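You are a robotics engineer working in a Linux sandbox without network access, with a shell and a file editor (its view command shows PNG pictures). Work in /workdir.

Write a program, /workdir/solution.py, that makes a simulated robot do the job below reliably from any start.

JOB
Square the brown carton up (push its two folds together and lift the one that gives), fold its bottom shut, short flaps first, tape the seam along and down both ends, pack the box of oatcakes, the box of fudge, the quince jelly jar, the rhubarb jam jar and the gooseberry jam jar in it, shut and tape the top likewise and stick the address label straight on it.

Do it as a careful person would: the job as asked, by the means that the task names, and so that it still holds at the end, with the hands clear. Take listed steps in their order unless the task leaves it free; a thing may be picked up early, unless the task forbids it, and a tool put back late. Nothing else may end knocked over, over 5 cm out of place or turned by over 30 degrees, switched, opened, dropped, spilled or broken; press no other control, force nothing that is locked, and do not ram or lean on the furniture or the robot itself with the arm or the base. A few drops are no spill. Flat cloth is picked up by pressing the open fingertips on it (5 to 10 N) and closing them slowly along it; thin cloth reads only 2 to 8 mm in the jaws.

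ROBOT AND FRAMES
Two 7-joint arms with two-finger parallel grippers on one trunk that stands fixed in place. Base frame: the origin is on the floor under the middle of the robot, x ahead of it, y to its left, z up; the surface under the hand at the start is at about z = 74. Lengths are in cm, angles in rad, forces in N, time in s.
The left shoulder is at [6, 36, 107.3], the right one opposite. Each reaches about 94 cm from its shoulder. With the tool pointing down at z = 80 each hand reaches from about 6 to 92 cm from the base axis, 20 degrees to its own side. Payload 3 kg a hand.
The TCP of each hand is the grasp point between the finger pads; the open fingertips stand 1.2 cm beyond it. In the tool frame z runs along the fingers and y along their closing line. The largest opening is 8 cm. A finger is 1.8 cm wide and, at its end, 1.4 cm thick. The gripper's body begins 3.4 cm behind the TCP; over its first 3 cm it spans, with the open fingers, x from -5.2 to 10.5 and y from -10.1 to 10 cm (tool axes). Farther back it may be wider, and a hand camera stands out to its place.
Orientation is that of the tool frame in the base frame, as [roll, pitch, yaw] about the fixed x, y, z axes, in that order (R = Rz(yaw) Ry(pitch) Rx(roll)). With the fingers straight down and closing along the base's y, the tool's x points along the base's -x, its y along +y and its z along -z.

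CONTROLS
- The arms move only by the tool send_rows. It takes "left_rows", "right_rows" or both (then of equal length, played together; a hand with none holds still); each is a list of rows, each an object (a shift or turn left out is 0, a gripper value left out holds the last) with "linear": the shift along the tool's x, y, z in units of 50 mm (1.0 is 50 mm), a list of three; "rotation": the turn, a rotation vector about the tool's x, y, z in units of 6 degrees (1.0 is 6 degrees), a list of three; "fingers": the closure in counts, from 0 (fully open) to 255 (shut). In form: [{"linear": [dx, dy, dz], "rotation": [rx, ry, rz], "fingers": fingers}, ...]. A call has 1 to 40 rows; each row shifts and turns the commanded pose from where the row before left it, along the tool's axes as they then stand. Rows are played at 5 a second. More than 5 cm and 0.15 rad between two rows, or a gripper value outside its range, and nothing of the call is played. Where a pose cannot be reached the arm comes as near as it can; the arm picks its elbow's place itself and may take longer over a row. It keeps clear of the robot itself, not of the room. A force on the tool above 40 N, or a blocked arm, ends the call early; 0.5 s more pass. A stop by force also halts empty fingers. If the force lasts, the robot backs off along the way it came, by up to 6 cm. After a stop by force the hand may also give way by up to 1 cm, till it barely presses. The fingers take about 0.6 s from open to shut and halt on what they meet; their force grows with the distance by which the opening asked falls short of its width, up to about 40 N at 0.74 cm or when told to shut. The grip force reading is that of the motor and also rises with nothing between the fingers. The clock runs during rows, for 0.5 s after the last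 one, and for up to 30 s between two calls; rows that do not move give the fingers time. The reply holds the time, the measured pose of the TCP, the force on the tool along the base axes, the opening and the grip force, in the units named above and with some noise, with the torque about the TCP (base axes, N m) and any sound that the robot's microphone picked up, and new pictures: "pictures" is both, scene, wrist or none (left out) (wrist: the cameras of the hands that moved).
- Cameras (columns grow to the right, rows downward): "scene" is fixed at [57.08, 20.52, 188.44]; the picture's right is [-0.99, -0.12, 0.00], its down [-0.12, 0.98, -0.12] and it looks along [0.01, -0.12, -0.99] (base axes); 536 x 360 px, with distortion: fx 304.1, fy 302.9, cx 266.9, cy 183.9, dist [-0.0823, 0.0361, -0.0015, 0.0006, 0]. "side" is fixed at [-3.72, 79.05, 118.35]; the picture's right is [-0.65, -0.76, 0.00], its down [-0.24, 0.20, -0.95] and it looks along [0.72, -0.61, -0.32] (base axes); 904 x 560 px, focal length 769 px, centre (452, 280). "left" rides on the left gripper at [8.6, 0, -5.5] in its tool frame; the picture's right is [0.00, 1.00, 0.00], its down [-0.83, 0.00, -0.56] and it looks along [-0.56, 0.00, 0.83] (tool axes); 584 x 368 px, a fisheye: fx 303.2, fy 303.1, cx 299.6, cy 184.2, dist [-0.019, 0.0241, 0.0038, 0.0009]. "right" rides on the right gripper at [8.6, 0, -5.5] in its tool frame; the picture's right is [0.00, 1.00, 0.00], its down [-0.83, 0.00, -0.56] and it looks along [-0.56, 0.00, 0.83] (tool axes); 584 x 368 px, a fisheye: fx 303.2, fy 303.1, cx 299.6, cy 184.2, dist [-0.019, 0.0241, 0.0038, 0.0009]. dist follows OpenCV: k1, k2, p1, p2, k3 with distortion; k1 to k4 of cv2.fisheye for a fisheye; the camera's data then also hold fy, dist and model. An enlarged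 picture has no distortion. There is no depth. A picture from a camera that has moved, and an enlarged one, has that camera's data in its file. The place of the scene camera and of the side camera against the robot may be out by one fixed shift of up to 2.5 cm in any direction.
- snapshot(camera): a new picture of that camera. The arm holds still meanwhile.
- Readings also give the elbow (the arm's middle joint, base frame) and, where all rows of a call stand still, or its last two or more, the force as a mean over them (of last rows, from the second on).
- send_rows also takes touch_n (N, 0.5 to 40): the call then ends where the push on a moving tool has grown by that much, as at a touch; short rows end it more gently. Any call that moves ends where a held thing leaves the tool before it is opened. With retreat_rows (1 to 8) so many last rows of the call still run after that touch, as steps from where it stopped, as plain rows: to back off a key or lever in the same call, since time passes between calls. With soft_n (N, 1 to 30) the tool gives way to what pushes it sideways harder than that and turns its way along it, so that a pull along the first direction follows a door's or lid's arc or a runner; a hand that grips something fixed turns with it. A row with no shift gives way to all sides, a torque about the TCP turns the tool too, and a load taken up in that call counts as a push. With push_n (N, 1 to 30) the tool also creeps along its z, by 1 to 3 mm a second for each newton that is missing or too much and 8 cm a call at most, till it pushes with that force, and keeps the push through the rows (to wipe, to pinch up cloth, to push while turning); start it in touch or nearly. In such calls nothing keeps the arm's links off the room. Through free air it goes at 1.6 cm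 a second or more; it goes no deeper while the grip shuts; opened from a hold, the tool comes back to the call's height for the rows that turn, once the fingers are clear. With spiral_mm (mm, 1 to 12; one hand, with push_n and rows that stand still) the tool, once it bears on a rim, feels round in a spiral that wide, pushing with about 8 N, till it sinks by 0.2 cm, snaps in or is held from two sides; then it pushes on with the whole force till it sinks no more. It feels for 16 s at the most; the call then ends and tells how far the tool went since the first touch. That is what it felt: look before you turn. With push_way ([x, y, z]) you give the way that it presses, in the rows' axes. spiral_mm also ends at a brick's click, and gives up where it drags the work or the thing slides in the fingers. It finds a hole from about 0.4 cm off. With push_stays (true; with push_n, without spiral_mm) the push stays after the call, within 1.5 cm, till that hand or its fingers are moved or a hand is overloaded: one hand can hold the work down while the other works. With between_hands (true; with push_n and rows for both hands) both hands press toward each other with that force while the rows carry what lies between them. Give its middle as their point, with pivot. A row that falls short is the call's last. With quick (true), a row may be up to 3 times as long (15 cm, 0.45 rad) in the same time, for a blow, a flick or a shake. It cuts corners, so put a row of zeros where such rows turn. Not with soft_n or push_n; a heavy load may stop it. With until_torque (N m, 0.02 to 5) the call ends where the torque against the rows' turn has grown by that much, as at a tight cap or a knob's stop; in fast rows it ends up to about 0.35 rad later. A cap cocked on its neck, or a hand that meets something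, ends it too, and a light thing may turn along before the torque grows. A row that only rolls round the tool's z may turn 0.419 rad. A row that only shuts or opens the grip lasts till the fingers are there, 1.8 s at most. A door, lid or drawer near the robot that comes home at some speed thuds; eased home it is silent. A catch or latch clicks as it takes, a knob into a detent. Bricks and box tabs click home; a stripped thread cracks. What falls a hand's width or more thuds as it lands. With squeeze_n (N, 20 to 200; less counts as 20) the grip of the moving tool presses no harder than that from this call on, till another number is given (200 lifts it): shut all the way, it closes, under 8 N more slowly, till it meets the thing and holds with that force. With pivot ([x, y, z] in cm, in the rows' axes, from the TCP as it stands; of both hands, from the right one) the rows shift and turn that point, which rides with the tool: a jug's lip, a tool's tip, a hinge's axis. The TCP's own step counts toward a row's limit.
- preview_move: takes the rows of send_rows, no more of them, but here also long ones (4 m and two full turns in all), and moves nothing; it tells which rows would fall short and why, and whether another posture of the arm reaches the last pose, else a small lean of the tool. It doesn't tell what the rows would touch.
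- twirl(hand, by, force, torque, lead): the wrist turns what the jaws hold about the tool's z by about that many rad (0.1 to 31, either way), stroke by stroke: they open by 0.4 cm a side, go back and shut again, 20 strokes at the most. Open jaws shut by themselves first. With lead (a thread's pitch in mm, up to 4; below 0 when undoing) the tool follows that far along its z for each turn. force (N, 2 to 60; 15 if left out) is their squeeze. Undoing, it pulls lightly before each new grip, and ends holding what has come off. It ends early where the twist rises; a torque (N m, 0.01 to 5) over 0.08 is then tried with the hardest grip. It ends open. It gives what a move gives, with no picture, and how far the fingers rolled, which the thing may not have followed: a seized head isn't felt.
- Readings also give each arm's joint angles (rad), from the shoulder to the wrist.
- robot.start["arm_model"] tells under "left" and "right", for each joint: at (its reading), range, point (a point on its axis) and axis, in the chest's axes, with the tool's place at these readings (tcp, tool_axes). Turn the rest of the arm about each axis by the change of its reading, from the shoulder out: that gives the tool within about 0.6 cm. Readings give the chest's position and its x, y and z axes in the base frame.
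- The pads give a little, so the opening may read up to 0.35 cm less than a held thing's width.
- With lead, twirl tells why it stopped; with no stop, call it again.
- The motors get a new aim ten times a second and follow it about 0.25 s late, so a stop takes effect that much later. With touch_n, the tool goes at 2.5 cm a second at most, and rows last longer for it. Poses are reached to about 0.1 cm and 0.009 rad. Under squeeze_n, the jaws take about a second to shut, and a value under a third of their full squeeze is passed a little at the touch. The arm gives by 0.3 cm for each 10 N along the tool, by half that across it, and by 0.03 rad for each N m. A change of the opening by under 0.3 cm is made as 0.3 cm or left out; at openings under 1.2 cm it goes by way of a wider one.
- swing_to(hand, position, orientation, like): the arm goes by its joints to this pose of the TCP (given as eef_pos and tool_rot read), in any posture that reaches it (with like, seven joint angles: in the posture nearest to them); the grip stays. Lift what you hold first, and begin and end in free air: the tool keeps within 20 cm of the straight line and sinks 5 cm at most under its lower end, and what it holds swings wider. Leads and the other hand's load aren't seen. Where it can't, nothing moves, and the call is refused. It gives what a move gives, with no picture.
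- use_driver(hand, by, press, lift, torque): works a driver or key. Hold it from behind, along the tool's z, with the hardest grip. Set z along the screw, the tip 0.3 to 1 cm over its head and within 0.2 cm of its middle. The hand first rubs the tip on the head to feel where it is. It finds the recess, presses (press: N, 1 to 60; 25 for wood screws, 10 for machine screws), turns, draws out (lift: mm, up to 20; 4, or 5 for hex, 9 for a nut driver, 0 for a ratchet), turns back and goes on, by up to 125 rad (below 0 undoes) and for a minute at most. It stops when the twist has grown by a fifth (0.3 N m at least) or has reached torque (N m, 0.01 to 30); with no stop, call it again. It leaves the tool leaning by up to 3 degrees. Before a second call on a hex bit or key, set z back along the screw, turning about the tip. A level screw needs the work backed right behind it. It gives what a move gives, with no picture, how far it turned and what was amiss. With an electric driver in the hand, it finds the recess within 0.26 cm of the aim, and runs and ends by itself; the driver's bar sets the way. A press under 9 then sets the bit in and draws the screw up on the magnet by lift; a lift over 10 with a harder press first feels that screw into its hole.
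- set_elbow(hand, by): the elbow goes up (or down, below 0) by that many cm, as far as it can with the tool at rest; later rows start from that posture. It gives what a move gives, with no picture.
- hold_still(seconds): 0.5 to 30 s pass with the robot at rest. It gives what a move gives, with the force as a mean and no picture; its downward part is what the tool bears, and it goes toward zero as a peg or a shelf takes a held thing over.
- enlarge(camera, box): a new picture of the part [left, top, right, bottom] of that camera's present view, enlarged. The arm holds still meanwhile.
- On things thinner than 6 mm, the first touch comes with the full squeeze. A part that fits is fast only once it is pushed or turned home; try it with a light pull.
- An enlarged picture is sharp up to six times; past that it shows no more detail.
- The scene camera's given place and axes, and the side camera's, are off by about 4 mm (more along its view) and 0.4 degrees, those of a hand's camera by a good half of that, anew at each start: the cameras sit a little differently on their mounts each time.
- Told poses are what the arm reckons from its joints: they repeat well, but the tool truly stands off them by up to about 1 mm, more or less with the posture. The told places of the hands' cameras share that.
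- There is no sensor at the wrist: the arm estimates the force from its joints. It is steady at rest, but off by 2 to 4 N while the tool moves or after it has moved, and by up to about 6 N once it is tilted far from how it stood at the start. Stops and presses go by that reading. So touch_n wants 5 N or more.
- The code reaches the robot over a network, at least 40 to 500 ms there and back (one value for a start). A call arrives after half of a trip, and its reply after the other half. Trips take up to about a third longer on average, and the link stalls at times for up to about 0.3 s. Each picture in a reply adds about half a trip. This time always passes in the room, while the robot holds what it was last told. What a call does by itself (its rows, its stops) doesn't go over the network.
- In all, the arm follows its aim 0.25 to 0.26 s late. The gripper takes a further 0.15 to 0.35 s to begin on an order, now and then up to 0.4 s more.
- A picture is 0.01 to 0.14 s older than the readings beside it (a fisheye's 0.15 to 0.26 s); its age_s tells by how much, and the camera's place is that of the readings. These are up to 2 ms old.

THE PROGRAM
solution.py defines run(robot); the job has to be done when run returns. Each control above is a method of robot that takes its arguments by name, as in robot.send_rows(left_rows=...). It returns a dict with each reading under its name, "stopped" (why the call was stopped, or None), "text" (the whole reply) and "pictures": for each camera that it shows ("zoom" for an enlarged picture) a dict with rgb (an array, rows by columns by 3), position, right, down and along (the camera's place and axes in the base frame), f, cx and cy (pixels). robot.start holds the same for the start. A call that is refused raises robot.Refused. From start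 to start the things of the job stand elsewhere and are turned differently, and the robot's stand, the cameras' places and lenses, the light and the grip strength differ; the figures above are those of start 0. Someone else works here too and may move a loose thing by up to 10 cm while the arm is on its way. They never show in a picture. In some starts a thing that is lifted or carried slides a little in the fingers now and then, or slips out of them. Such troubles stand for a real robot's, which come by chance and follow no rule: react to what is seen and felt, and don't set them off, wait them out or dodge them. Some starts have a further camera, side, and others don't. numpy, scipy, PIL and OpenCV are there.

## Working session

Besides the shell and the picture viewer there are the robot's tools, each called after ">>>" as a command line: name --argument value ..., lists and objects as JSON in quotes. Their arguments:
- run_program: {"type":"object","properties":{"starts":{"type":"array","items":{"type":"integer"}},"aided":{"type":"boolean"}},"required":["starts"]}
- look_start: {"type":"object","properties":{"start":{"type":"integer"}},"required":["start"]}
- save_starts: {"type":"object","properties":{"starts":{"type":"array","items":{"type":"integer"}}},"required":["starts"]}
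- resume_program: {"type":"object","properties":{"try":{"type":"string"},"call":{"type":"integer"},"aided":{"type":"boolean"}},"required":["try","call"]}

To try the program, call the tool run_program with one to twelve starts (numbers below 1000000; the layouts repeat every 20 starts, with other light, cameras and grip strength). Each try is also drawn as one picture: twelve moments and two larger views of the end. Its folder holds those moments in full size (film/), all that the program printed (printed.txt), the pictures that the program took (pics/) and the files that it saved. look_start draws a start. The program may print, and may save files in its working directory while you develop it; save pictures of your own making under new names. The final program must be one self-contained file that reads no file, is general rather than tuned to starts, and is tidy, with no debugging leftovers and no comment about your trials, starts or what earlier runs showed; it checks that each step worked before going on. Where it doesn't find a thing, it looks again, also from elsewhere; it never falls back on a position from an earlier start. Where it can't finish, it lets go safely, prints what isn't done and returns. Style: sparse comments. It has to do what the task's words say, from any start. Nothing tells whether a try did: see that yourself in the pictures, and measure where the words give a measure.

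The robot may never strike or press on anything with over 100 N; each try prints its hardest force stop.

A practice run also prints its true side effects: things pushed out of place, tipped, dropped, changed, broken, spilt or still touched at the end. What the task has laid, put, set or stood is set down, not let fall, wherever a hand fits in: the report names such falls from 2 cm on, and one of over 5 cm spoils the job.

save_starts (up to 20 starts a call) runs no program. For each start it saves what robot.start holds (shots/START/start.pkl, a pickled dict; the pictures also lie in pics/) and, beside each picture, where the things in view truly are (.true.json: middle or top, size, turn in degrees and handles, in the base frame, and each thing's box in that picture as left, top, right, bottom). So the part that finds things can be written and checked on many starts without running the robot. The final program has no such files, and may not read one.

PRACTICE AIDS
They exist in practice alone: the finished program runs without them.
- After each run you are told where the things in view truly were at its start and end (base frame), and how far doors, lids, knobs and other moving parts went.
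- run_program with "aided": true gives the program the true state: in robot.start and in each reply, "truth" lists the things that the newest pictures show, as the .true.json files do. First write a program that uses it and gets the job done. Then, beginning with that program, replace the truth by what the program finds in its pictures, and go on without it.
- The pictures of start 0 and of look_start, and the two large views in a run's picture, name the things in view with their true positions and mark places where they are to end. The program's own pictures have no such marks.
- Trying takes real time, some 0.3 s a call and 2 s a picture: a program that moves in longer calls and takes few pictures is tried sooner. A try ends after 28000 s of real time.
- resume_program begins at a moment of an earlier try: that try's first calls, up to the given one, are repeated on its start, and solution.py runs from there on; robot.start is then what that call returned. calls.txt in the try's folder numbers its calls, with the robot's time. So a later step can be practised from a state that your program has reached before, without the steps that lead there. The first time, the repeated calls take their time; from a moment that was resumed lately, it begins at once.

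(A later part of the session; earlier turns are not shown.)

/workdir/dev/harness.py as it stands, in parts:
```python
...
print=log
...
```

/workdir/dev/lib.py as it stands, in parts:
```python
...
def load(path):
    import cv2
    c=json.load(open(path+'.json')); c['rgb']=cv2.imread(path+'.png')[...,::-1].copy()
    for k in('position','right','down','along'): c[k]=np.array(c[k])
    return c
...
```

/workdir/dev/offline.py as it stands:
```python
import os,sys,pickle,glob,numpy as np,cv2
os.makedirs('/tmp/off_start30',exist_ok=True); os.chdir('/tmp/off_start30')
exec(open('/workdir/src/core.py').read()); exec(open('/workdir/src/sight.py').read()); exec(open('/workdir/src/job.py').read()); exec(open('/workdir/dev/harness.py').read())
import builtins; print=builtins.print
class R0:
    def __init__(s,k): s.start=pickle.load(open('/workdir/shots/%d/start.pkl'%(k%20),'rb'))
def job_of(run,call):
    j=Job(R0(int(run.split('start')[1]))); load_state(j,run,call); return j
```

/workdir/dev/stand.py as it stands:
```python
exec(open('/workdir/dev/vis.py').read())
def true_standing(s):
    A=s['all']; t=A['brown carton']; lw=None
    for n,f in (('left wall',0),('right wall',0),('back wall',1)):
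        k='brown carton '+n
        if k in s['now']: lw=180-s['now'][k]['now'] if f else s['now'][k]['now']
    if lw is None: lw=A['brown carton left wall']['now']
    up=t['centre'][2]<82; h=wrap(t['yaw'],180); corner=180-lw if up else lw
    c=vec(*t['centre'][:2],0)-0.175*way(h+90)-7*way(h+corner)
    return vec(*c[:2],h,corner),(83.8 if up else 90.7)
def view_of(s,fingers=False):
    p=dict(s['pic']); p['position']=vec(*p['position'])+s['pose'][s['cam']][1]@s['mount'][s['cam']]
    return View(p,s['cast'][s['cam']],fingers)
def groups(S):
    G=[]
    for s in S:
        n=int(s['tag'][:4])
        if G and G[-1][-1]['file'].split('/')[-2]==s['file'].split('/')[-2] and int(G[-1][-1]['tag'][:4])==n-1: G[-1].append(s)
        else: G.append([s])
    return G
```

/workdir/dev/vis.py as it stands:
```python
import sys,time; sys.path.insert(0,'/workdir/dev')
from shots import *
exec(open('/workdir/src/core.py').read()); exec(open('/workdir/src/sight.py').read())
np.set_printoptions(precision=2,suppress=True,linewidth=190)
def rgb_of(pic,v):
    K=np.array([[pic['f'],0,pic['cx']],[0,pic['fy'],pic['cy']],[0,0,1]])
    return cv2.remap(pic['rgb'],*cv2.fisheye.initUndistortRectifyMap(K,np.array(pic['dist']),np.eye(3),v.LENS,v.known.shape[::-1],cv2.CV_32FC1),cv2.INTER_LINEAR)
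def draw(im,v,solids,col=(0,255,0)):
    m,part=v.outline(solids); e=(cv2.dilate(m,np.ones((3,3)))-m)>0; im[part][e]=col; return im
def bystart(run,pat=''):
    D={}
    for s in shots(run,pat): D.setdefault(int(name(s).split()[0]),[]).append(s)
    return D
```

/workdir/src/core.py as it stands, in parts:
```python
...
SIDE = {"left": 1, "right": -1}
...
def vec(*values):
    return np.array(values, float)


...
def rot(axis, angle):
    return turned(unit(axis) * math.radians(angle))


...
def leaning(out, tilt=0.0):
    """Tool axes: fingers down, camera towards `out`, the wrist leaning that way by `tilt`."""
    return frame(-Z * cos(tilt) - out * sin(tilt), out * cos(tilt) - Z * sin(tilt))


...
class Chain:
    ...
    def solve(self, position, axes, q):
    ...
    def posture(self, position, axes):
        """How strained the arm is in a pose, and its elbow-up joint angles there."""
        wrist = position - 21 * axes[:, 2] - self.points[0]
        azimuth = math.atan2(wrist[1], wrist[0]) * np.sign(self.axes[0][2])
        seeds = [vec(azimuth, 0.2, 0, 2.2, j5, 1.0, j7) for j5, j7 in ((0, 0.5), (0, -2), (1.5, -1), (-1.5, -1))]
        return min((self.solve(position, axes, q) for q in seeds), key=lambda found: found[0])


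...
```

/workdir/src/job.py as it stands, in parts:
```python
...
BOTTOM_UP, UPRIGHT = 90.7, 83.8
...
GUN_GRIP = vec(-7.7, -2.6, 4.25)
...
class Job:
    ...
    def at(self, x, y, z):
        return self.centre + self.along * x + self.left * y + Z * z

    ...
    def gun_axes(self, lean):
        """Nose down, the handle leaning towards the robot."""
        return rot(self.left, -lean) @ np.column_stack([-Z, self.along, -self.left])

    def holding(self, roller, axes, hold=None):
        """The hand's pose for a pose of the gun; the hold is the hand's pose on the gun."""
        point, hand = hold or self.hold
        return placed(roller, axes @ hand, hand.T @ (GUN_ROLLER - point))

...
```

View /workdir/runs/075_start79/film.png

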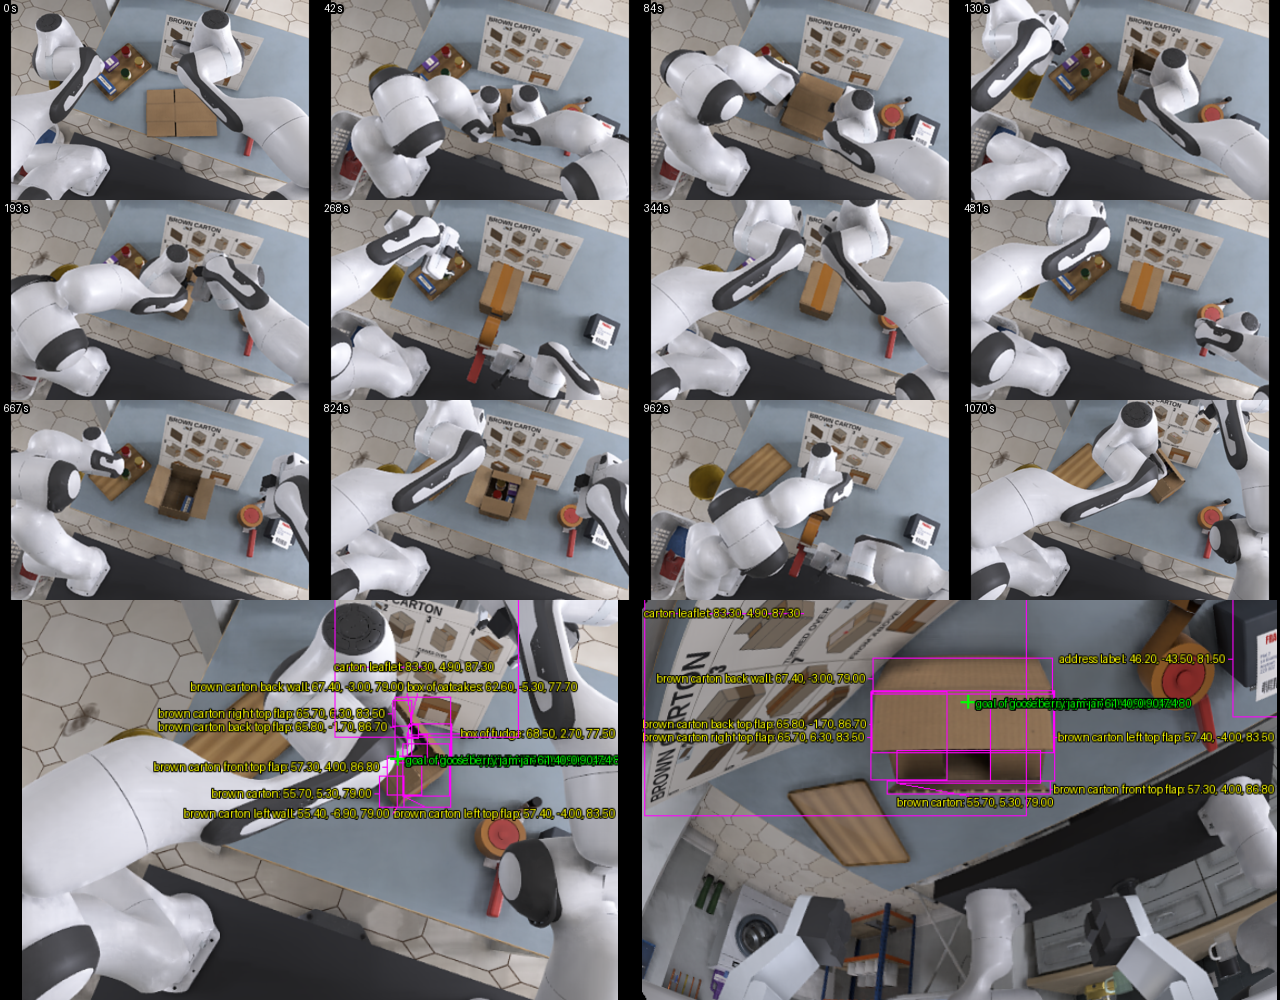

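```bash
cd /workdir && grep -n "RETRY" runs/074_start51/log.txt | head -2 | cut -c1-200; awk '/=== STEP 3/{f=1} f' runs/074_start51/log.txt | head -24 | cut -c1-260; echo; awk '/=== STEP 3/{f=1} f' runs/074_start58/log.txt | grep -n -B8 -m1 RETRY | cut -c1-260; grep -E "^edge|^spot" runs/074_start5[18]/log.txt | cut -c1-150
```

```text
43:RETRY Trouble('a hand did not get where it was sent') [('stand_bottom_up', 987), ('tip_up', 946)] [502 0.001 0.13] [157 0.065 0.38]
52:RETRY Trouble('a hand did not get where it was sent') [('stand_bottom_up', 987), ('tip_up', 946)] [495 0.001 0.13] [154 0.064 0.38]
=== STEP 3 standing it bottom up call 41 t=81
#42 ready:706 t=83 L[ 51.2  18.5 114. ] F[0 2 0] w4.90 | [46.7, 8.1, 74.2] -114.0/0 Bw=104 lw=76 rw=76
#43 ready:706 t=84 R[ 40.7  -5.4 114. ] F[ 1  0 -1] w4.90
SEE [ 45.9    6.54 -23.85] -> [ 45.78   6.46 -24.13] 0 [75.] [502 0.001 0.13] [157 0.065 0.38] cpu 0.9 | true [46.7, 8.1, 74.2] -114.0/0 bb=0 bt=0 Bw=104 lb=0 lt=0 lw=76 rt=-0 rw=76
#46 aside:709 t=86 L[ 58.1  33.8 112. ] F[0 1 1] w4.90
#47 tip_up:945 t=88 R[ 38.    8.  113.1] F[0 1 0] w4.90
#48 tip_up:946 t=90 R[ 34.2   9.7 103.2] F[1 2 1] w4.21 right hand out of reach, approached as far as the arm can: row 5 (row 5: the arm would meet the other arm; short by 0.9 cm and 0.035 rad)
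RETRY Trouble('a hand did not get where it was sent') [('stand_bottom_up', 987), ('tip_up', 946)] [502 0.001 0.13] [157 0.065 0.38]
#49 let_go:742 t=91 right hand out of reach, approached as far as the arm can: row 1 (row 1: the arm would meet the other arm; short by 2.5 cm and 0.0 rad)
#50 ready:704 t=92 R[ 34.2   9.7 106. ] F[1 2 2] w4.21
#51 ready:706 t=93 L[ 51.1  18.3 114. ] F[0 1 1] w4.90
#52 ready:706 t=96 R[ 40.5  -5.4 114. ] F[ 1 -2  0] w4.21
SEE [ 45.78   6.46 -24.13] -> [ 45.82   6.5  -24.34] 0 [76.] [495 0.001 0.13] [154 0.064 0.38] cpu 0.9 | true [46.7, 8.1, 74.2] -114.0/0 bb=0 bt=0 Bw=104 lb=0 lt=0 lw=76 rb=-0 rw=76
#55 aside:709 t=99 L[ 58.2  33.8 112. ] F[0 0 0] w4.90
#56 tip_up:945 t=101 R[ 38.    8.2 113.1] F[1 3 1] w4.21
#57 tip_up:946 t=103 R[ 34.4   9.9 103.2] F[1 1 2] w4.21 right hand out of reach, approached as far as the arm can: row 5 (row 5: the arm would meet the other arm; short by 0.9 cm and 0.035 rad)
RETRY Trouble('a hand did not get where it was sent') [('stand_bottom_up', 987), ('tip_up', 946)] [495 0.001 0.13] [154 0.064 0.38]
#58 let_go:742 t=103 right hand out of reach, approached as far as the arm can: row 1 (row 1: the arm would meet the other arm; short by 2.5 cm and 0.0 rad)
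#59 ready:704 t=104 R[ 34.4   9.8 106. ] F[1 1 1] w4.21
#60 ready:706 t=106 L[ 51.2  18.4 114. ] F[1 1 1] w4.90
#61 ready:706 t=108 R[ 40.4  -5.3 114. ] F[0 1 1] w4.21
SEE [ 45.82   6.5  -24.34] -> [ 45.8    6.5  -24.18] 0 [76.] [534 0.000 0.12] [150 0.063 0.39] cpu 0.9 | true [46.7, 8.1, 74.2] -114.0/0 bb=0 bt=0 Bw=104 lb=0 lt=0 lw=76 rb=-0 rw=76
#64 aside:709 t=112 L[ 58.1  33.8 112. ] F[0 1 0] w4.90
#65 tip_up:945 t=114 R[ 38.    8.1 113.1] F[2 2 0] w4.21

21-#73 ready:706 t=164
22-#74 ready:706 t=165 R[ 63.3 -21.  114. ] F[ 1 -1  1] w4.25
23-SEE [63.43 -8.   -0.82] -> [63.47 -8.   -0.58] 0 [79.  1. -0.  2.  3.] [538 0.000 0.09] cpu 0.7 | true [64.9, -0.9, 85.9] 180.0/90 bb=-0 bt=0 Bw=102 fb=0 lb=0 lw=78 rb=-0 rw=78
24-#77 aside:709 t=170 R[ 63.1 -32.  112. ] F[ 0 -1  1] w4.25
25-#78 crease_short_flap:1021 t=172 L[53.2 -6.  99.5] F[-3  0  1] w0.00
26-#79 crease_short_flap:1022 t=179 L[60.4 -6.  90.4] F[-2  0  5] w0.00 | [64.6, -0.9, 85.9] 178.0/90 bb=-2 rb=104
27-#80 crease_short_flap:1023 t=183 L[ 58.5  -6.  102.6] F[-1  2 -2] w0.00 | [64.5, -0.8, 85.9] 179.0/90 bb=-2 Bw=94 lw=86 rb=53 rw=86
28-#81 crease_short_flap:1021 t=185 L[ 72.8  -6.1 102.5] F[-2  2  0] w0.00 left hand out of reach, approached as far as the arm can: row 5 (row 5: the arm is stretched; short by 0.9 cm and 0.0 rad)
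29:RETRY Trouble('a hand did not get where it was sent') [('seal', 1381), ('shut', 1088), ('crease_short_flap', 1021)] [538 0.000 0.09]
runs/074_start51/log.txt:edge 32.5 gun [ 56.9  -18.48   0.48] label [ 52.79 -35.32  14.72] items [array([47.54, 52.84, 13.4 ]), array([ 56.42,  46.03,
runs/074_start51/log.txt:edge 32.5 gun [ 56.9  -18.48   0.48] label [ 52.79 -35.32  14.72] items [array([47.54, 52.84, 13.4 ]), array([ 56.42,  46.03,
runs/074_start58/log.txt:edge 47.5 gun [ 71.21 -38.47  -1.67] label [ 62.77 -56.22  15.42] items [array([ 70.54,  37.73, 145.35]), array([71.04, 26.43
runs/074_start58/log.txt:edge 47.5 gun [ 71.21 -38.47  -1.67] label [ 62.77 -56.22  15.42] items [array([ 70.54,  37.73, 145.35]), array([71.04, 26.43
runs/074_start58/log.txt:spot [63.5 -8.   0. ]
```

```bash
cd /workdir && ls runs/*/state_*_2.pkl | sed 's/runs\///' | tr '\n' ' '; echo; grep -H -E "^spot" runs/069*/log.txt runs/074*/log.txt | sed 's/runs\///;s/.log.txt//' | tr '\n' ' '; echo; grep -H -E "^edge" runs/069*/log.txt runs/074*/log.txt | sed 's/runs\///;s/.log.txt//' | cut -c1-85 | awk 'NR%2'; grep -h "out of reach" runs/069*/log.txt runs/074*/log.txt | sed -E 's/^#[0-9]+ ([a-z_]+):([0-9]+).*(left|right) hand out of reach.*: (the arm [a-z ]+|[a-z0-9 ]+);.*/\1 \3 \4/' | cut -c1-100 | sort | uniq -c
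```

```text
055_start20/state_0016_2.pkl 055_start22/state_0016_2.pkl 055_start23/state_0016_2.pkl 058_start20/state_0016_2.pkl 058_start21/state_0016_2.pkl 058_start23/state_0016_2.pkl 058_start30/state_0016_2.pkl 058_start35/state_0016_2.pkl 060_start10/state_0016_2.pkl 060_start15/state_0016_2.pkl 060_start20/state_0016_2.pkl 060_start30/state_0016_2.pkl 063_start23/state_0016_2.pkl 063_start30/state_0016_2.pkl 063_start34/state_0016_2.pkl 064_start30/state_0016_2.pkl 064_start34/state_0016_2.pkl 064_start39/state_0016_2.pkl 069_start30/state_0016_2.pkl 069_start39/state_0016_2.pkl 069_start41/state_0016_2.pkl 069_start42/state_0016_2.pkl 069_start45/state_0016_2.pkl 069_start46/state_0016_2.pkl 069_start47/state_0019_2.pkl 069_start48/state_0016_2.pkl 074_start50/state_0016_2.pkl 074_start51/state_0016_2.pkl 074_start52/state_0016_2.pkl 074_start53/state_0016_2.pkl 074_start54/state_0016_2.pkl 074_start55/state_0016_2.pkl 074_start56/state_0016_2.pkl 074_start57/state_0016_2.pkl 074_start58/state_0019_2.pkl 074_start59/state_0016_2.pkl 
069_start30:spot [56.  3.  0.] 069_start39:spot [48.5  8.   0. ] 069_start41:spot [48.5  9.   0. ] 069_start42:spot [54.  9.  0.] 069_start45:spot [57.5  0.   0. ] 069_start46:spot [59.  1.  0.] 069_start47:spot [54.5  7.   0. ] 069_start48:spot [61. -6.  0.] 074_start50:spot [56.  3.  0.] 074_start52:spot [48.5 11.   0. ] 074_start53:spot [56.5  4.   0. ] 074_start54:spot [49.5  8.   0. ] 074_start55:spot [51.5  7.   0. ] 074_start56:spot [56.  2.  0.] 074_start57:spot [54.  4.  0.] 074_start58:spot [63.5 -8.   0. ] 074_start59:spot [48.  8.  0.] 
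069_start30:edge 37.5 gun [ 61.29 -33.37   0.58] label [ 55.16 -48.39  -2.09] items [
069_start39:edge 27.0 gun [ 51.24 -28.64   1.19] label [ 46.14 -43.89  -7.  ] items [
069_start41:edge 27.5 gun [ 51.48 -23.18  -0.09] label [ 49.46 -38.68  -8.64] items [
069_start42:edge 37.0 gun [ 59.33 -24.13   1.69] label [ 53.01 -40.56 -17.23] items [
069_start45:edge 37.0 gun [ 61.36 -28.54  -0.48] label [ 59.2  -44.04   0.82] items [
069_start46:edge 42.0 gun [ 64.02 -29.38  -0.22] label [ 61.27 -45.92   4.22] items [
069_start47:edge 42.0 gun [ 66.49 -23.52   0.36] label [ 58.43 -39.25   7.62] items [
069_start48:edge 47.0 gun [ 71.38 -38.46   0.72] label [ 64.63 -55.57   7.33] items [
074_start50:edge 37.0 gun [ 61.27 -33.54   0.36] label [ 55.17 -48.55  -2.4 ] items [
074_start51:edge 32.5 gun [ 56.9  -18.48   0.48] label [ 52.79 -35.32  14.72] items [
074_start52:edge 32.0 gun [ 56.06 -24.65   0.42] label [ 51.02 -42.77  16.59] items [
074_start53:edge 42.0 gun [ 66.15 -28.52  -0.52] label [ 58.08 -45.04 -16.25] items [
074_start54:edge 27.5 gun [ 51.38 -28.3   -0.87] label [ 48.97 -44.21  -0.13] items [
074_start55:edge 32.0 gun [ 57.02 -30.6   -3.65] label [ 53.77 -46.4    3.72] items [
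074_start56:edge 37.0 gun [ 59.25 -29.41  -1.42] label [ 55.87 -45.39   4.11] items [
074_start57:edge 37.0 gun [ 62.25 -28.66  -1.27] label [ 52.02 -46.7   12.83] items [
074_start58:edge 47.5 gun [ 71.21 -38.47  -1.67] label [ 62.77 -56.22  15.42] items [
074_start59:edge 27.0 gun [ 51.07 -28.29  -0.93] label [ 45.86 -43.51  -6.93] items [
      1 #233 return_gun:1164 t=462 R[ 55.7 -14.7 113.6] F[ 2 -3 -4] w2.19 j6:-0.00 q3=-1.4 | [50.3, 16.7, 85
      1 #236 return_gun:1164 t=466 R[ 56.  -15.4 113.5] F[ 3 -3 -3] w2.19 j6:0.00 q3=-1.4 right hand out of 
      1 #239 lower_and_release:721 t=474 R[ 55.8 -15.5 103.8] F[ 2 -2 -4] w2.19 j2:-0.01 q3=-1.5 | [50.3, 16
      1 #240 let_go:742 t=475 R[ 55.5 -16.9 103.9] F[ 2 -2 -4] w2.19 j2:-0.01 q3=-1.5 right hand out of reac
      1 #244 ready:706 t=478 R[ 55.3 -16.7 106.1] F[ 3 -2 -4] w2.19 j6:0.01 q3=-1.5 right hand out of reach,
      1 #247 ready:706 t=480 right hand out of reach, approached as far as the arm can: row 1 (row 1: joint 
      1 #250 ready:706 t=482 R[ 55.1 -16.4 106.2] F[ 3 -2 -4] w2.19 j6:0.00 q3=-1.5 right hand out of reach,
      1 #253 ready:706 t=484 right hand out of reach, approached as far as the arm can: row 1 (row 1: joint 
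      2 crease_short_flap left the arm is stretched
      4 let_go left the arm is stretched
      6 let_go right the arm would meet the other arm
      6 pick left the arm is stretched
      8 ready left the arm is stretched
      3 take_gun right the arm would meet the other arm
      5 tape right the arm would meet the other arm
      7 tip_up right the arm would meet the other arm
```

```bash
cd /workdir && cat > dev/reach.py <<'EOF'
exec(open('/workdir/dev/offline.py').read())
run='074_start56'
j=job_of(run,16); T=pickle.load(open('/workdir/runs/%s/trail.pkl'%run,'rb'))
S={h:j.arms.chains[h].points[1] for h in SIDE}; print(S)
skip=('take_gun','return_gun','pick','take_label','tip_up','survey','calibrate','set_down','release','pinch_flap')
P={}
for step,f,c,h,trail in T:
    if step<4 or f in skip: continue
    for hand,poses in trail.items():
        for p,r in poses:
            q=rot(Z,-h)@(p-c)
            if abs(q[1])>31 : continue
            P.setdefault((f,hand),[]).append((q,rot(Z,-h)@r))
def wrist(p,r): return p-21*r[:,2]
for spot in (vec(63.5,-8,0),vec(61,-6,0),vec(48,8,0),vec(48.5,11,0)):
    print('spot',spot)
    out=[]
    for (f,hand),L in P.items():
        d=np.array([np.linalg.norm(wrist(p+spot,r)-S[hand]) for p,r in L])
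        for i in (d.argmax(),d.argmin()):
            if d[i]>66 or d[i]<29:
                s,q=j.arms.chains[hand].posture(L[i][0]+spot,L[i][1])
                out.append((d[i],f,hand,np.round(L[i][0],1),round(s,2)))
    for o in sorted(out,key=lambda o:-o[0]): print('  %.1f'%o[0],*o[1:])
EOF
python3 dev/reach.py
```

```text
{'left': array([  5.99,  36.  , 107.31]), 'right': array([  5.99, -36.  , 107.31])}
spot [63.5 -8.   0. ]
  81.3 crease_short_flap left [ 10.2   2.  102.6] 1.91
  77.8 ready left [  5.   2. 106.] 0.0
  77.7 put_in left [  3.1  -2.  102.2] 0.0
  76.0 tape left [ 5.5 -0.2 99.4] 0.0
  74.5 taped right [  9.   -3.  108.7] 0.01
  73.7 ready right [  9.  -3. 106.] 0.01
  73.6 lay_down left [-3.   9.3 82.7] 0.0
  72.9 tape right [ 10.8 -29.3  99.3] 0.01
  72.1 fold_long_flaps left [ -0.    3.7 102.7] 0.0
  71.7 press right [13.1 -1.3 98.2] 0.01
  69.6 lay_down right [-3.  -9.3 82.7] 0.0
  69.1 aside left [  0.2  13.3 114. ] 0.0
  69.0 begin left [ -0.   10.  103.7] 0.0
  68.9 taped left [  0.   13.2 114. ] 0.0
  68.8 splay left [ -0.1  13.  114. ] 0.0
  67.0 withdraw right [  8.3 -17.4 113.5] 0.01
spot [61. -6.  0.]
  78.2 crease_short_flap left [ 10.2   2.  102.6] 0.0
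  74.8 ready left [  5.   2. 106.] 0.0
  74.6 put_in left [  3.1  -2.  102.2] 0.0
  73.0 taped right [  9.   -3.  108.7] 0.01
  72.9 tape left [ 5.5 -0.2 99.4] 0.0
  72.2 ready right [  9.  -3. 106.] 0.01
  70.5 lay_down left [-3.   9.3 82.7] 0.0
  69.9 tape right [ 10.8 -29.3  99.3] 0.01
  69.4 press right [13.1 -1.3 98.2] 0.01
  69.0 fold_long_flaps left [ -0.    3.7 102.7] 0.0
  67.4 lay_down right [-3.  -9.3 82.7] 0.0
  66.3 aside left [  0.2  13.3 114. ] 0.0
  66.0 taped left [  0.   13.2 114. ] 0.0
spot [48.  8.  0.]
  69.2 taped right [  9.   -3.  108.7] 0.0
  68.3 ready right [  9.  -3. 106.] 0.0
  27.1 press right [-28.8  -1.4  98.9] 0.19
  27.1 tape right [-28.1  -1.4 100.1] 0.18
spot [48.5 11.   0. ]
  71.3 taped right [  9.   -3.  108.7] 0.0
  70.5 ready right [  9.  -3. 106.] 0.0
```

```bash
cd /workdir && grep -n "^#23[3-4] " -B22 runs/074_start52/log.txt | cut -c1-230 | sed 's/right hand out of reach, approached as far as the arm can//' | head -30; grep -E "RETRY|HOLD|GUNPOSE|^tape" runs/074_start52/log.txt | head -12 | cut -c1-200
```

```text
189-#211 press:1313 t=422 R[ 48.6   8.1 110.6] F[ 4 -3  4] w2.19 heard: rip
190-#212 press:1313 t=423 R[ 45.3   8.7 110.6] F[ 4 -3  5] w2.19 heard: rip
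191-#213 press:1313 t=425 R[ 41.5   9.3 110.4] F[ 4 -2  4] w2.19 heard: rip
192-#214 press:1313 t=428 R[ 37.1  10.1 109.8] F[ 2 -3  6] w2.19 heard: rip
193-#215 press:1313 t=430 R[ 32.1  10.8 108.8] F[ 4 -3  4] w2.19 heard: rip, rip
194-#216 tape:1343 t=436 R[20.2 12.9 98.9] F[ 2 -4 -4] w2.19 j5:0.01 q3=-1.5
195-#217 tape:1344 t=438 L[54.3  8.2 93.4] F[-1 -2  0] w8.00 | [50.3, 16.7, 85.9] 170.0/90 Bw=92 lw=88
196-#218 tape:1345 t=440 L[54.3  8.1 92.2] F[-1 -2 10] w8.00
197-#219 press:1313 t=441 R[21.  12.7 99. ] F[ 2 -3 -5] w2.19 j5:0.03 q3=-1.5 | [50.3, 16.6, 85.9] 170.0/90 Bw=92 lw=88
198-#220 press:1313 t=442 | [50.4, 16.6, 85.9] 170.0/90 Bw=92 lw=88 heard: rip
199-#221 tape:1347 t=443 R[21.3 12.6 97.3] F[-4 -1 -3] w2.19 j5:0.06 q3=-1.7 | [50.4, 16.6, 85.9] 171.0/90 Bw=92 lw=88 heard: rip
200-#222 press:1313 t=444 R[21.4 12.7 95.8] F[-2  0 -4] w2.19 j1:0.01 q3=-1.8 heard: rip
201-#223 tape:1351 t=446 R[24.5 12.2 99.9] F[ 0 -2 -4] w2.19 q3=-1.6 | [50.5, 16.6, 85.9] 171.0/90 Bw=92 lw=88
202-#224 tape:1351 t=448 R[ 27.2  11.7 102. ] F[-2 -2 -4] w2.19 q3=-1.5
203-#225 tape:1351 t=449 R[ 28.5  11.5 102.9] F[-4 -1 -1] w2.20 q3=-1.5 heard: snap
204-#226 tape:1354 t=450 R[ 26.2  11.8 102.9] F[ 3 -4 -4] w2.20 q3=-1.5
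205-#227 tape:1355 t=453 L[ 58.1  29.8 106.4] F[-2 -4 -1] w8.00 | [50.3, 16.7, 85.9] 171.0/90 Bw=92 lw=88
206-#228 tape:1356 t=456 R[ 29.4  11.4 112.5] F[ 2 -2 -3] w2.19 j5:0.08 q3=-1.2
207-#229 withdraw:1324 t=456 R[ 27.9  11.6 112.5] F[ 3 -2 -3] w2.19 j5:0.04 q3=-1.2
208-#230 withdraw:1324 t=457 R[ 27.9  11.6 112.1] F[ 2 -2 -2] w2.19 j5:0.05 q3=-1.2
209-#231 withdraw:1325 t=460 R[ 53.9  -9.2 113.6] F[ 2 -2 -4] w2.19 j2:0.02 q3=-1.2
210-HOLD True [-0.79  0.    0.22] pivot -0.6 true pivot -2.9 centre [-4.23  1.69  1.15] grip 34.3
211:#233 return_gun:1164 t=462 R[ 55.7 -14.7 113.6] F[ 2 -3 -4] w2.19 j6:-0.00 q3=-1.4 | [50.3, 16.7, 85.9] 171.0/90 lw=88 rw=88 : row 3 (row 3: joint 5, 6 at its end (1 is 
212-RETRY Trouble('a hand did not get where it was sent') [('seal', 1383), ('tape', 1357), ('withdraw', 1327), ('return_gun', 1164)] [217 0.000 0.06] [178 0.000 0.00]
213:#234 holds:725 t=465
RETRY Slip('stopped in row 6 (right hand): the held thing left the tool; the commanded pose is now the measured one') [('seal', 1382), ('take_gun', 1153)] [194 0.000 0.05] [181 0.000 0.00]
GUNPOSE gun [ 54.9 -23.   74.1] head 0 slope 1 roll -1 TRUE gun [ 54.8 -22.5  74. ] head 1 slope 0 roll 0 ERR end 0.2 roll 0.4
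RETRY Slip('stopped in row 11 (right hand): the held thing left the tool; the commanded pose is now the measured one') [('seal', 1382), ('take_gun', 1153)] [206 0.000 0.04] [186 0.000 0.00]
GUNPOSE gun [ 53.7 -20.1  74.2] head -1 slope 1 roll -0 TRUE gun [ 53.6 -19.7  74. ] head 1 slope -0 roll -0 ERR end 0.2 roll 0.5
GUNPOSE gun [ 57.6 -24.7  74.2] head 0 slope 1 roll -1 TRUE gun [ 57.6 -24.2  74. ] head 1 slope 0 roll 0 ERR end 0.2 roll 0.4
HOLD True [0. 0. 0.] pivot -1.2 true pivot -3.2 centre [-4.16  1.72  1.11] grip 34.0
HOLD True [-0.79  0.    0.22] pivot -0.6 true pivot -2.9 centre [-4.23  1.69  1.15] grip 34.3
RETRY Trouble('a hand did not get where it was sent') [('seal', 1383), ('tape', 1357), ('withdraw', 1327), ('return_gun', 1164)] [217 0.000 0.06] [178 0.000 0.00]
HOLD True [0. 0. 0.] pivot -1.6 true pivot -2.9 centre [-4.19  1.68  1.14] grip 33.9
RETRY Trouble('a hand did not get where it was sent') [('seal', 1378), ('fetch_gun', 1286), ('locate_logged', 1785), ('locate_gun', 1263), ('ready', 706), ('swing', 221)] [217 0.000 0.06] [178 0.000 0
RETRY Trouble('a hand did not get where it was sent') [('seal', 1378), ('fetch_gun', 1286), ('locate_logged', 1785), ('locate_gun', 1263), ('ready', 706), ('swing', 221)] [217 0.000 0.06] [178 0.000 0
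RETRY Trouble('a hand did not get where it was sent') [('seal', 1378), ('fetch_gun', 1286), ('locate_logged', 1785), ('locate_gun', 1263), ('ready', 706), ('swing', 221)] [217 0.000 0.06] [178 0.000 0
```

```bash
cd /workdir && sed -n '213,236p' runs/074_start52/log.txt | cut -c1-250 | sed 's/right hand out of reach, approached as far as the arm can//'; cat runs/0{69,74}*/log.txt | grep REFUSED | sed -E 's/^#[0-9]+ //' | sed -E 's/[0-9]+(\.[0-9]+)?/N/g' | sort | uniq -c; grep -A1 REFUSED runs/0{69,74}*/log.txt | grep -v REFUSED | grep -v "^--" | sed -E 's/runs\/([0-9a-z_]+).log.txt-#[0-9]+ ([a-z_]+).*/\1 \2/' | sort | uniq -c | awk '{printf "%s %s %s; ", $2,$3,$1}'
```

```text
#234 holds:725 t=465
HOLD True [0. 0. 0.] pivot -1.6 true pivot -2.9 centre [-4.19  1.68  1.14] grip 33.9
#236 return_gun:1164 t=466 R[ 56.  -15.4 113.5] F[ 3 -3 -3] w2.19 j6:0.00 q3=-1.4 : row 1 (row 1: joint 5, 6 at its end (1 is at the shoulder); short by 2.2 cm and 0.017 rad)
#237 holds:725 t=469
#238 lower_and_release:720 t=470
#239 lower_and_release:721 t=474 R[ 55.8 -15.5 103.8] F[ 2 -2 -4] w2.19 j2:-0.01 q3=-1.5 | [50.3, 16.7, 85.9] 171.0/90 Bw=92 lw=88 : row 11 (row 11: joint 2, 5, 6 at its end (1 is at the should
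#240 let_go:742 t=475 R[ 55.5 -16.9 103.9] F[ 2 -2 -4] w2.19 j2:-0.01 q3=-1.5 : row 1 (row 1: joint 2, 5, 6 at its end (1 is at the shoulder); short by 1.0 cm and 0.017 ra
#241 ready:704 t=476 R[ 55.4 -16.9 106. ] F[ 3 -2 -5] w2.19 j6:0.00 q3=-1.5
#242 ready:706 t=477 L[ 51.2  22.1 114. ] F[ 0 -3 -1] w8.00 | [50.3, 16.7, 85.9] 171.0/90 Bw=92 lw=88 rw=88
#243 REFUSED swing_to it found no way there; nothing moved
#244 ready:706 t=478 R[ 55.3 -16.7 106.1] F[ 3 -2 -4] w2.19 j6:0.01 q3=-1.5 : row 1 (row 1: joint 2, 5, 6 at its end (1 is at the shoulder); short by 0.5 cm and 0.105 ra
RETRY Trouble('a hand did not get where it was sent') [('seal', 1378), ('fetch_gun', 1286), ('locate_logged', 1785), ('locate_gun', 1263), ('ready', 706), ('swing', 221)] [217 0.000 0.06] [178 0.000 0.00]
#245 ready:706 t=479
#246 REFUSED swing_to it found no way there; nothing moved
#247 ready:706 t=480 : row 1 (row 1: joint 2, 5, 6 at its end (1 is at the shoulder); short by 0.6 cm and 0.122 ra
RETRY Trouble('a hand did not get where it was sent') [('seal', 1378), ('fetch_gun', 1286), ('locate_logged', 1785), ('locate_gun', 1263), ('ready', 706), ('swing', 221)] [217 0.000 0.06] [178 0.000 0.00]
#248 ready:706 t=481
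#249 REFUSED swing_to it found no way there; nothing moved
#250 ready:706 t=482 R[ 55.1 -16.4 106.2] F[ 3 -2 -4] w2.19 j6:0.00 q3=-1.5 : row 1 (row 1: joint 2, 5, 6 at its end (1 is at the shoulder); short by 0.5 cm and 0.105 ra
RETRY Trouble('a hand did not get where it was sent') [('seal', 1378), ('fetch_gun', 1286), ('locate_logged', 1785), ('locate_gun', 1263), ('ready', 706), ('swing', 221)] [217 0.000 0.06] [178 0.000 0.00]
#251 ready:706 t=483
#252 REFUSED swing_to it found no way there; nothing moved
#253 ready:706 t=484 : row 1 (row 1: joint 2, 5, 6 at its end (1 is at the shoulder); short by 0.5 cm and 0.105 ra
FAILED Trouble('a hand did not get where it was sent') [('whole', 1755), ('persist', 751), ('<lambda>', 1618), ('seal', 1378), ('fetch_gun', 1286), ('locate_logged', 1785), ('locate_gun', 1263), ('ready', 706), ('swing', 221), ('go', 202), ('move', 1
     28 REFUSED swing_to it found no way there; nothing moved
074_start52 ready 4; 074_start53 pick 24; 
```

```bash
cd /workdir && grep -E "q3=|j[1-7]:" runs/0{69,74}*/log.txt | sed -E 's/runs\/([0-9a-z_]+).log.txt:#[0-9]+ ([a-z_]+).* (j[1-7]|q3).*/\1 \2 \3/' | sort | uniq -c | awk '{k=$2; a[k]=a[k]" "$3":"$4"x"$1} END{for(k in a) print k,a[k]}' | sort | cut -c1-330; grep -H "meet the other" runs/0{69,74}*/log.txt | grep -v start51 | cut -c1-130
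```

```text
069_start30  lay_down:j7x1 lay_down:q3x2 take_label:q3x5
069_start39  lay_down:q3x7 press:j4x9 ready:q3x1 splay:q3x3 tape:j4x4 tape:q3x2
069_start41  lay_down:q3x7 take_label:q3x5 tape:j5x1
069_start42  lay_down:j5x1 lay_down:q3x3 take_label:q3x5
069_start45  lay_down:j7x1 lay_down:q3x3 press:j4x5 take_label:q3x5 tape:j4x2
069_start46  lay_down:j7x1 lay_down:q3x2
069_start47  let_go:j7x2 ready:q3x1 take_gun:j7x2 take_gun:q3x3
069_start48  lay_down:j7x2
074_start50  rehang_gun:q3x2 release:q3x1
074_start52  let_go:q3x1 lower_and_release:q3x1 press:q3x2 ready:q3x3 rehang_gun:j4x1 return_gun:q3x2 tape:q3x7 withdraw:q3x3
074_start53  lay_down:j7x1 lay_down:q3x2 ready:q3x3
074_start54  lay_down:q3x7 pick:j4x2 pick:j7x2 put_in:j4x1 take_label:q3x5 tape:j5x1
074_start56  lay_down:j7x1 lay_down:q3x3 take_label:q3x5
074_start57  lay_down:q3x4 ready:q3x1
074_start59  lay_down:q3x7 press:j5x3 take_label:q3x4 tape:j5x1
runs/069_start30/log.txt:#366 tape:1165 t=691 R[ 35.2   1.8 104.7] F[-2  0 -3] w2.21 right hand out of reach, approached as far as
runs/069_start42/log.txt:#129 tape:1165 t=270 R[ 35.    7.8 111.2] F[-2 -1 -7] w2.19 right hand out of reach, approached as far as
runs/069_start46/log.txt:#139 tape:1165 t=281 R[ 39.9   2.1 110.8] F[ 3  0 -1] w2.21 right hand out of reach, approached as far as
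runs/069_start46/log.txt:#410 tape:1165 t=813 R[ 36.5   2.5 105.2] F[ 0  1 -1] w2.19 right hand out of reach, approached as far as
runs/069_start47/log.txt:#141 tape:1165 t=283 R[ 35.7   7.4 110.8] F[2 0 0] w2.24 right hand out of reach, approached as far as th
runs/069_start47/log.txt:#161 take_gun:1083 t=318 L[51.3  7.  92.3] F[-1  6 10] w4.14 R[67.8 -4.1 83.8] F[ 3 -8  4] w4.78 j7:0.04 
runs/069_start47/log.txt:#162 take_gun:1084 t=319 | [56.2, 14.8, 85.9] 179.0/90 right hand out of reach, approached as far as the 
runs/069_start47/log.txt:#177 take_gun:1083 t=351 R[68.5 -3.3 87.4] F[0 1 1] w4.78 j7:0.10 right hand out of reach, approached as 
```

```bash
cd /workdir && cat > dev/tapemap.py <<'EOF'
exec(open('/workdir/dev/offline.py').read())
j=job_of('074_start56',16); ch=j.arms.chains['right']; print(ch.low,ch.high)
def path(x,y,h,level,pivot=-2):
    j.centre,j.heading=vec(x,y,0),h; j.hold=GUN_GRIP,leaning(-X,pivot)
    g=lambda x,z,lean,y=0: j.holding(j.at(x,y,level+.35+z),j.gun_axes(lean))
    return [g(11,3,10,-12),g(12.8,-4.4,10),g(5,.5,10),g(-2,.5,15),g(-6.6,.5,27),g(-9.2,.5,35),g(-10.5,.5,45),g(-12.4,.6,58),g(-12.6,0,65),g(-12.6,-1.1,72),g(-11,-4.2,72)]
def follow(P):
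    s,q=ch.posture(*P[0][:2]); out=[]
    for p in P:
        s,q=ch.solve(p[0],p[1],q); out.append((s,q))
    return out
if __name__=='__main__':
    for a in ((48.8,9.7,-10),(48.5,9,-3),(48.5,9,5),(56,2,-3)):
        print(a)
        for s,q in follow(path(*a,BOTTOM_UP))[::2]: print('  %.2f'%s,q)
EOF
python3 dev/tapemap.py
```

```text
[-2.86 -1.73 -2.86  0.1  -2.86 -0.58 -3.65] [2.86 1.73 2.86 3.04 2.86 3.12 2.08]
(48.8, 9.7, -10)
  0.02 [0.23 0.05 0.03 2.27 1.89 1.29 0.59]
  0.03 [0.42 0.14 0.13 2.21 2.13 1.1  0.46]
  0.08 [ 0.88 -0.14 -0.05  2.55  2.44  1.   -0.03]
  0.14 [ 1.11 -0.19 -0.08  2.67  2.67  0.98 -0.52]
  1.40 [ 1.26 -0.11 -0.07  2.73  2.86  1.08 -1.01]
  0.21 [ 0.94  0.09  0.23  2.73  2.86  1.26 -1.19]
(48.5, 9, -3)
  0.01 [0.17 0.15 0.06 2.15 1.78 1.39 0.64]
  0.02 [0.38 0.18 0.13 2.17 1.99 1.19 0.53]
  0.06 [ 0.81 -0.16 -0.06  2.58  2.23  1.11  0.07]
  0.11 [ 1.09 -0.26 -0.15  2.75  2.43  1.05 -0.41]
  0.18 [ 1.26 -0.2  -0.17  2.84  2.63  1.12 -0.93]
  0.17 [ 1.    0.02  0.05  2.83  2.63  1.33 -1.12]
(48.5, 9, 5)
  0.01 [0.15 0.28 0.08 1.98 1.66 1.48 0.7 ]
  0.02 [0.35 0.25 0.13 2.08 1.85 1.29 0.59]
  0.04 [ 0.69 -0.13 -0.04  2.57  2.02  1.25  0.15]
  0.09 [ 0.96 -0.28 -0.16  2.78  2.16  1.17 -0.29]
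  0.15 [ 1.16 -0.27 -0.23  2.91  2.32  1.19 -0.83]
  0.13 [ 0.92 -0.01 -0.02  2.88  2.33  1.39 -1.06]
(56, 2, -3)
  0.01 [-0.01  0.32  0.09  1.92  1.65  1.48  0.72]
  0.02 [0.19 0.28 0.14 2.03 1.82 1.3  0.61]
  0.03 [ 0.5  -0.1  -0.02  2.53  1.99  1.27  0.16]
  0.08 [ 0.76 -0.25 -0.14  2.76  2.12  1.2  -0.27]
  0.13 [ 0.96 -0.25 -0.22  2.89  2.26  1.22 -0.8 ]
  0.12 [ 0.72  0.01 -0.02  2.86  2.27  1.4  -1.05]
```

```bash
cd /workdir && grep -n -B14 -A12 -m1 "RETRY Slip" runs/074_start55/log.txt | cut -c1-220; ls runs/074_start55/film runs/074_start55/shot* | tr '\n' ' ' | sed 's/runs.074_start55.//g' | cut -c1-1500
```

```text
129-#139 press:1313 t=273 | [53.8, 13.2, 85.9] 177.0/90 heard: rip
130-#140 tape:1347 t=274 R[25.6  6.8 97.2] F[-9  2 -6] w2.19 | [53.9, 13.2, 85.9] 177.0/90 heard: rip
131-#141 press:1313 t=275 R[25.6  6.7 95.6] F[-8  2 -7] w2.19 heard: rip
132-#142 tape:1351 t=278 R[28.9  6.5 99.8] F[-5  0 -7] w2.23
133-#143 tape:1351 t=280 R[ 31.4   6.3 101.9] F[-4 -1 -9] w2.23
134-#144 tape:1351 t=281 R[ 32.8   6.2 102.8] F[-8  2 -8] w2.23 heard: snap
135-#145 tape:1354 t=282 R[ 29.7   6.4 102.8] F[ 1  0 -9] w2.23
136-#146 tape:1355 t=284 L[ 59.8  27.4 106.3] F[0 0 0] w7.98 | [53.8, 13.3, 85.9] 177.0/90
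137-#147 tape:1356 t=286 R[ 32.9   6.2 112.4] F[-1  0 -7] w2.19
138-#148 withdraw:1324 t=287 R[ 31.5   6.3 112.4] F[-1  0 -7] w2.19
139-#149 withdraw:1324 t=288 R[ 31.4   6.3 112.1] F[-2  1 -7] w2.19
140-#150 withdraw:1325 t=290 R[ 59.5 -12.  113.5] F[-1  0 -9] w2.19
141-HOLD True [0. 0. 0.] pivot -2.9 true pivot -2.8 centre [-4.01  1.77  1.17] grip 32.9
142-#152 return_gun:1164 t=293 R[ 61.  -31.9 105.9] F[-2  1 -2] w0.00 heard: thud stopped in row 10 (right hand): the held thing left the tool; the commanded pose is now the measured one
143:RETRY Slip('stopped in row 10 (right hand): the held thing left the tool; the commanded pose is now the measured one') [('seal', 1383), ('tape', 1357), ('withdraw', 1327), ('return_gun', 1164)] [183 0.002 0.04] [171 
144-#153 holds:725 t=296
145-#154 holds:725 t=298
146-#155 ready:706 t=300 L[ 53.5  19.  114. ] F[2 2 1] w7.98
147-#156 ready:706 t=302 R[ 51.5  -6.8 114. ] F[-3 -1 -2] w0.00
148-SEE [52.54  6.11 -4.48] -> [53.13  6.   -3.47] 0 [87. 91. 80. 96. 87.] [492 0.000 0.05] cpu 0.6 | true [53.8, 13.3, 85.9] 177.0/90 bb=90 Bw=93 fb=90 ft=1 lb=90 lw=87 rb=90 rw=87
149-#159 aside:709 t=305 L[ 55.1  40.  112.1] F[0 1 0] w7.98
150-#160 locate_gun:1268 t=308 R[ 51. -24. 118.] F[-1  2  0] w0.00
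151-#161 locate_gun:1269 t=310 R[ 51. -24. 118.] F[-1  2  0] w8.00
152-#163 locate_gun:1268 t=311 R[ 58.  -8. 118.] F[ 0  0 -1] w8.00
153-#164 locate_gun:1269 t=312
154-#166 locate_gun:1268 t=315 R[ 42. -34. 118.] F[0 0 0] w8.00
155-#167 locate_gun:1269 t=316
shot_000_0004_survey_left.pkl shot_001_0005_survey_right.pkl shot_002_0007_survey_left.pkl shot_003_0008_survey_right.pkl shot_004_0010_calibrate_left.pkl shot_005_0012_calibrate_right.pkl shot_006_0014_calibrate_left.pkl shot_007_0016_calibrate_right.pkl shot_008_0020_square_up_left.pkl shot_009_0021_square_up_right.pkl shot_010_0029_square_up_left.pkl shot_011_0030_square_up_right.pkl shot_012_0040_square_up_left.pkl shot_013_0041_square_up_right.pkl shot_014_0051_square_up_left.pkl shot_015_0052_square_up_right.pkl shot_016_0055_stand_bottom_up_left.pkl shot_017_0056_stand_bottom_up_right.pkl shot_018_0071_stand_bottom_up_left.pkl shot_019_0072_stand_bottom_up_right.pkl shot_020_0075_shut_left.pkl shot_021_0076_shut_right.pkl shot_022_0087_shut_left.pkl shot_023_0088_shut_right.pkl shot_024_0104_check_shut_right.pkl shot_025_0106_take_gun_right.pkl shot_026_0110_take_gun_right.pkl shot_027_0114_see_hold_right.pkl shot_028_0151_see_hold_right.pkl shot_029_0157_locate_gun_left.pkl shot_030_0158_locate_gun_right.pkl shot_031_0162_locate_gun_right.pkl shot_032_0165_locate_gun_right.pkl shot_033_0168_locate_gun_right.pkl shot_034_0171_locate_gun_left.pkl shot_035_0172_locate_gun_right.pkl shot_036_0176_locate_gun_right.pkl shot_037_0179_locate_gun_right.pkl shot_038_0182_locate_gun_right.pkl shot_039_0185_locate_gun_left.pkl shot_040_0186_locate_gun_right.pkl shot_041_0190_locate_gun_right.pkl shot_042_0193_locate_gun_right.pkl shot_043_0196_locate_gun_right.pkl shot_044_0199_l
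```

View /workdir/runs/074_start55/film.png

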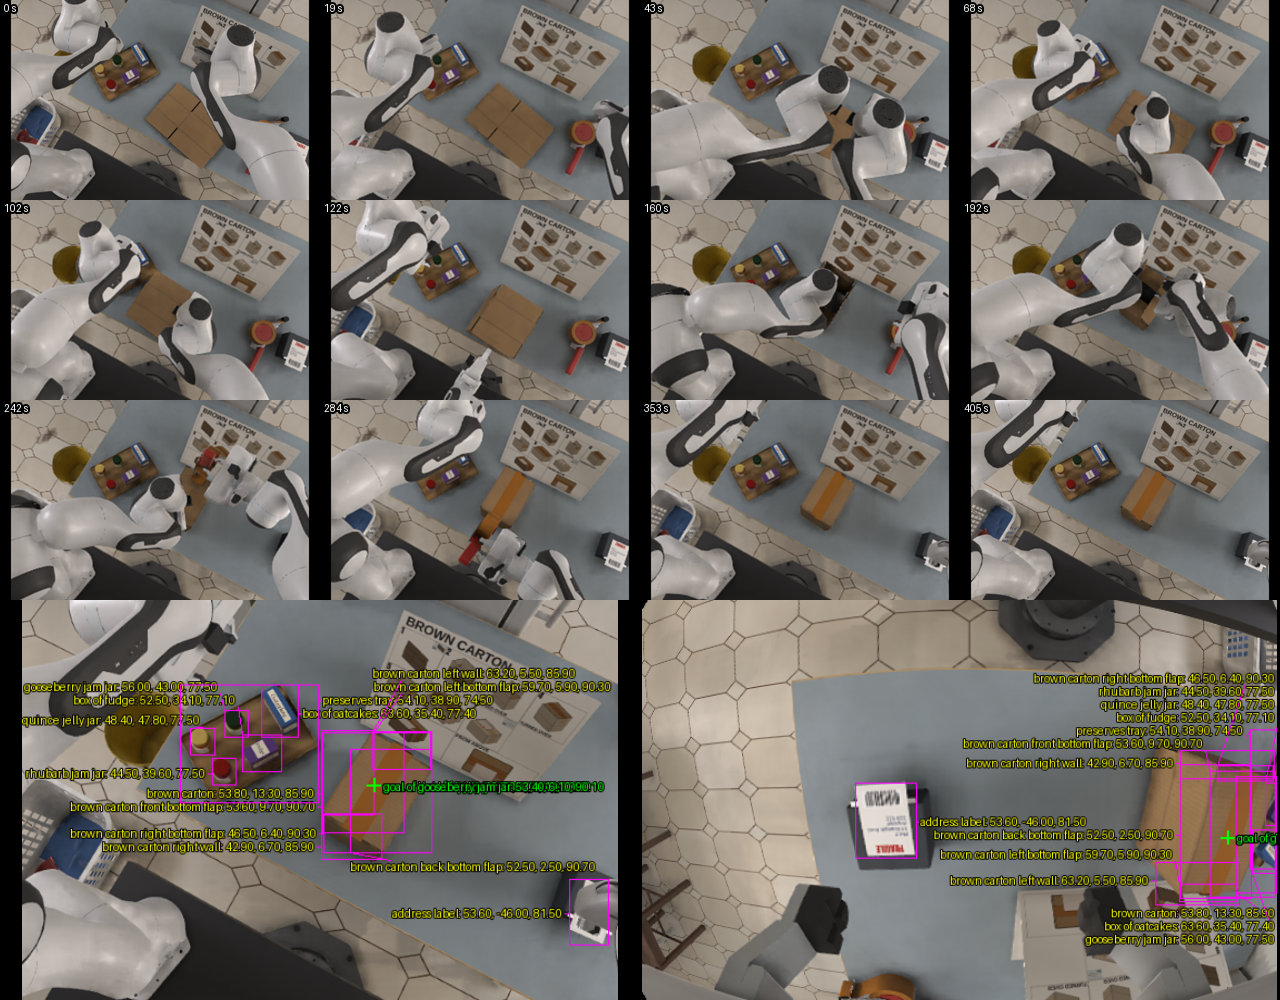

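```bash
cd /workdir && cat > /tmp/a.py <<'EOF'
exec(open('/workdir/dev/stand.py').read())
import glob
ims=[]
for f in sorted(glob.glob('/workdir/runs/074_start55/shot_03[0-3]*')):
    s=pickle.load(open(f,'rb')); im=cv2.imdecode(s['pic']['rgb'],1); ims.append(im[...,::-1]); print(f[-30:],s['now'].get('red tape gun'))
cv2.imwrite('/tmp/m.png',np.vstack([np.hstack(ims[:2]),np.hstack(ims[2:])]))
EOF
python3 /tmp/a.py | cut -c1-330
```

```text
_030_0158_locate_gun_right.pkl None
_031_0162_locate_gun_right.pkl None
_032_0165_locate_gun_right.pkl None
_033_0168_locate_gun_right.pkl None
```

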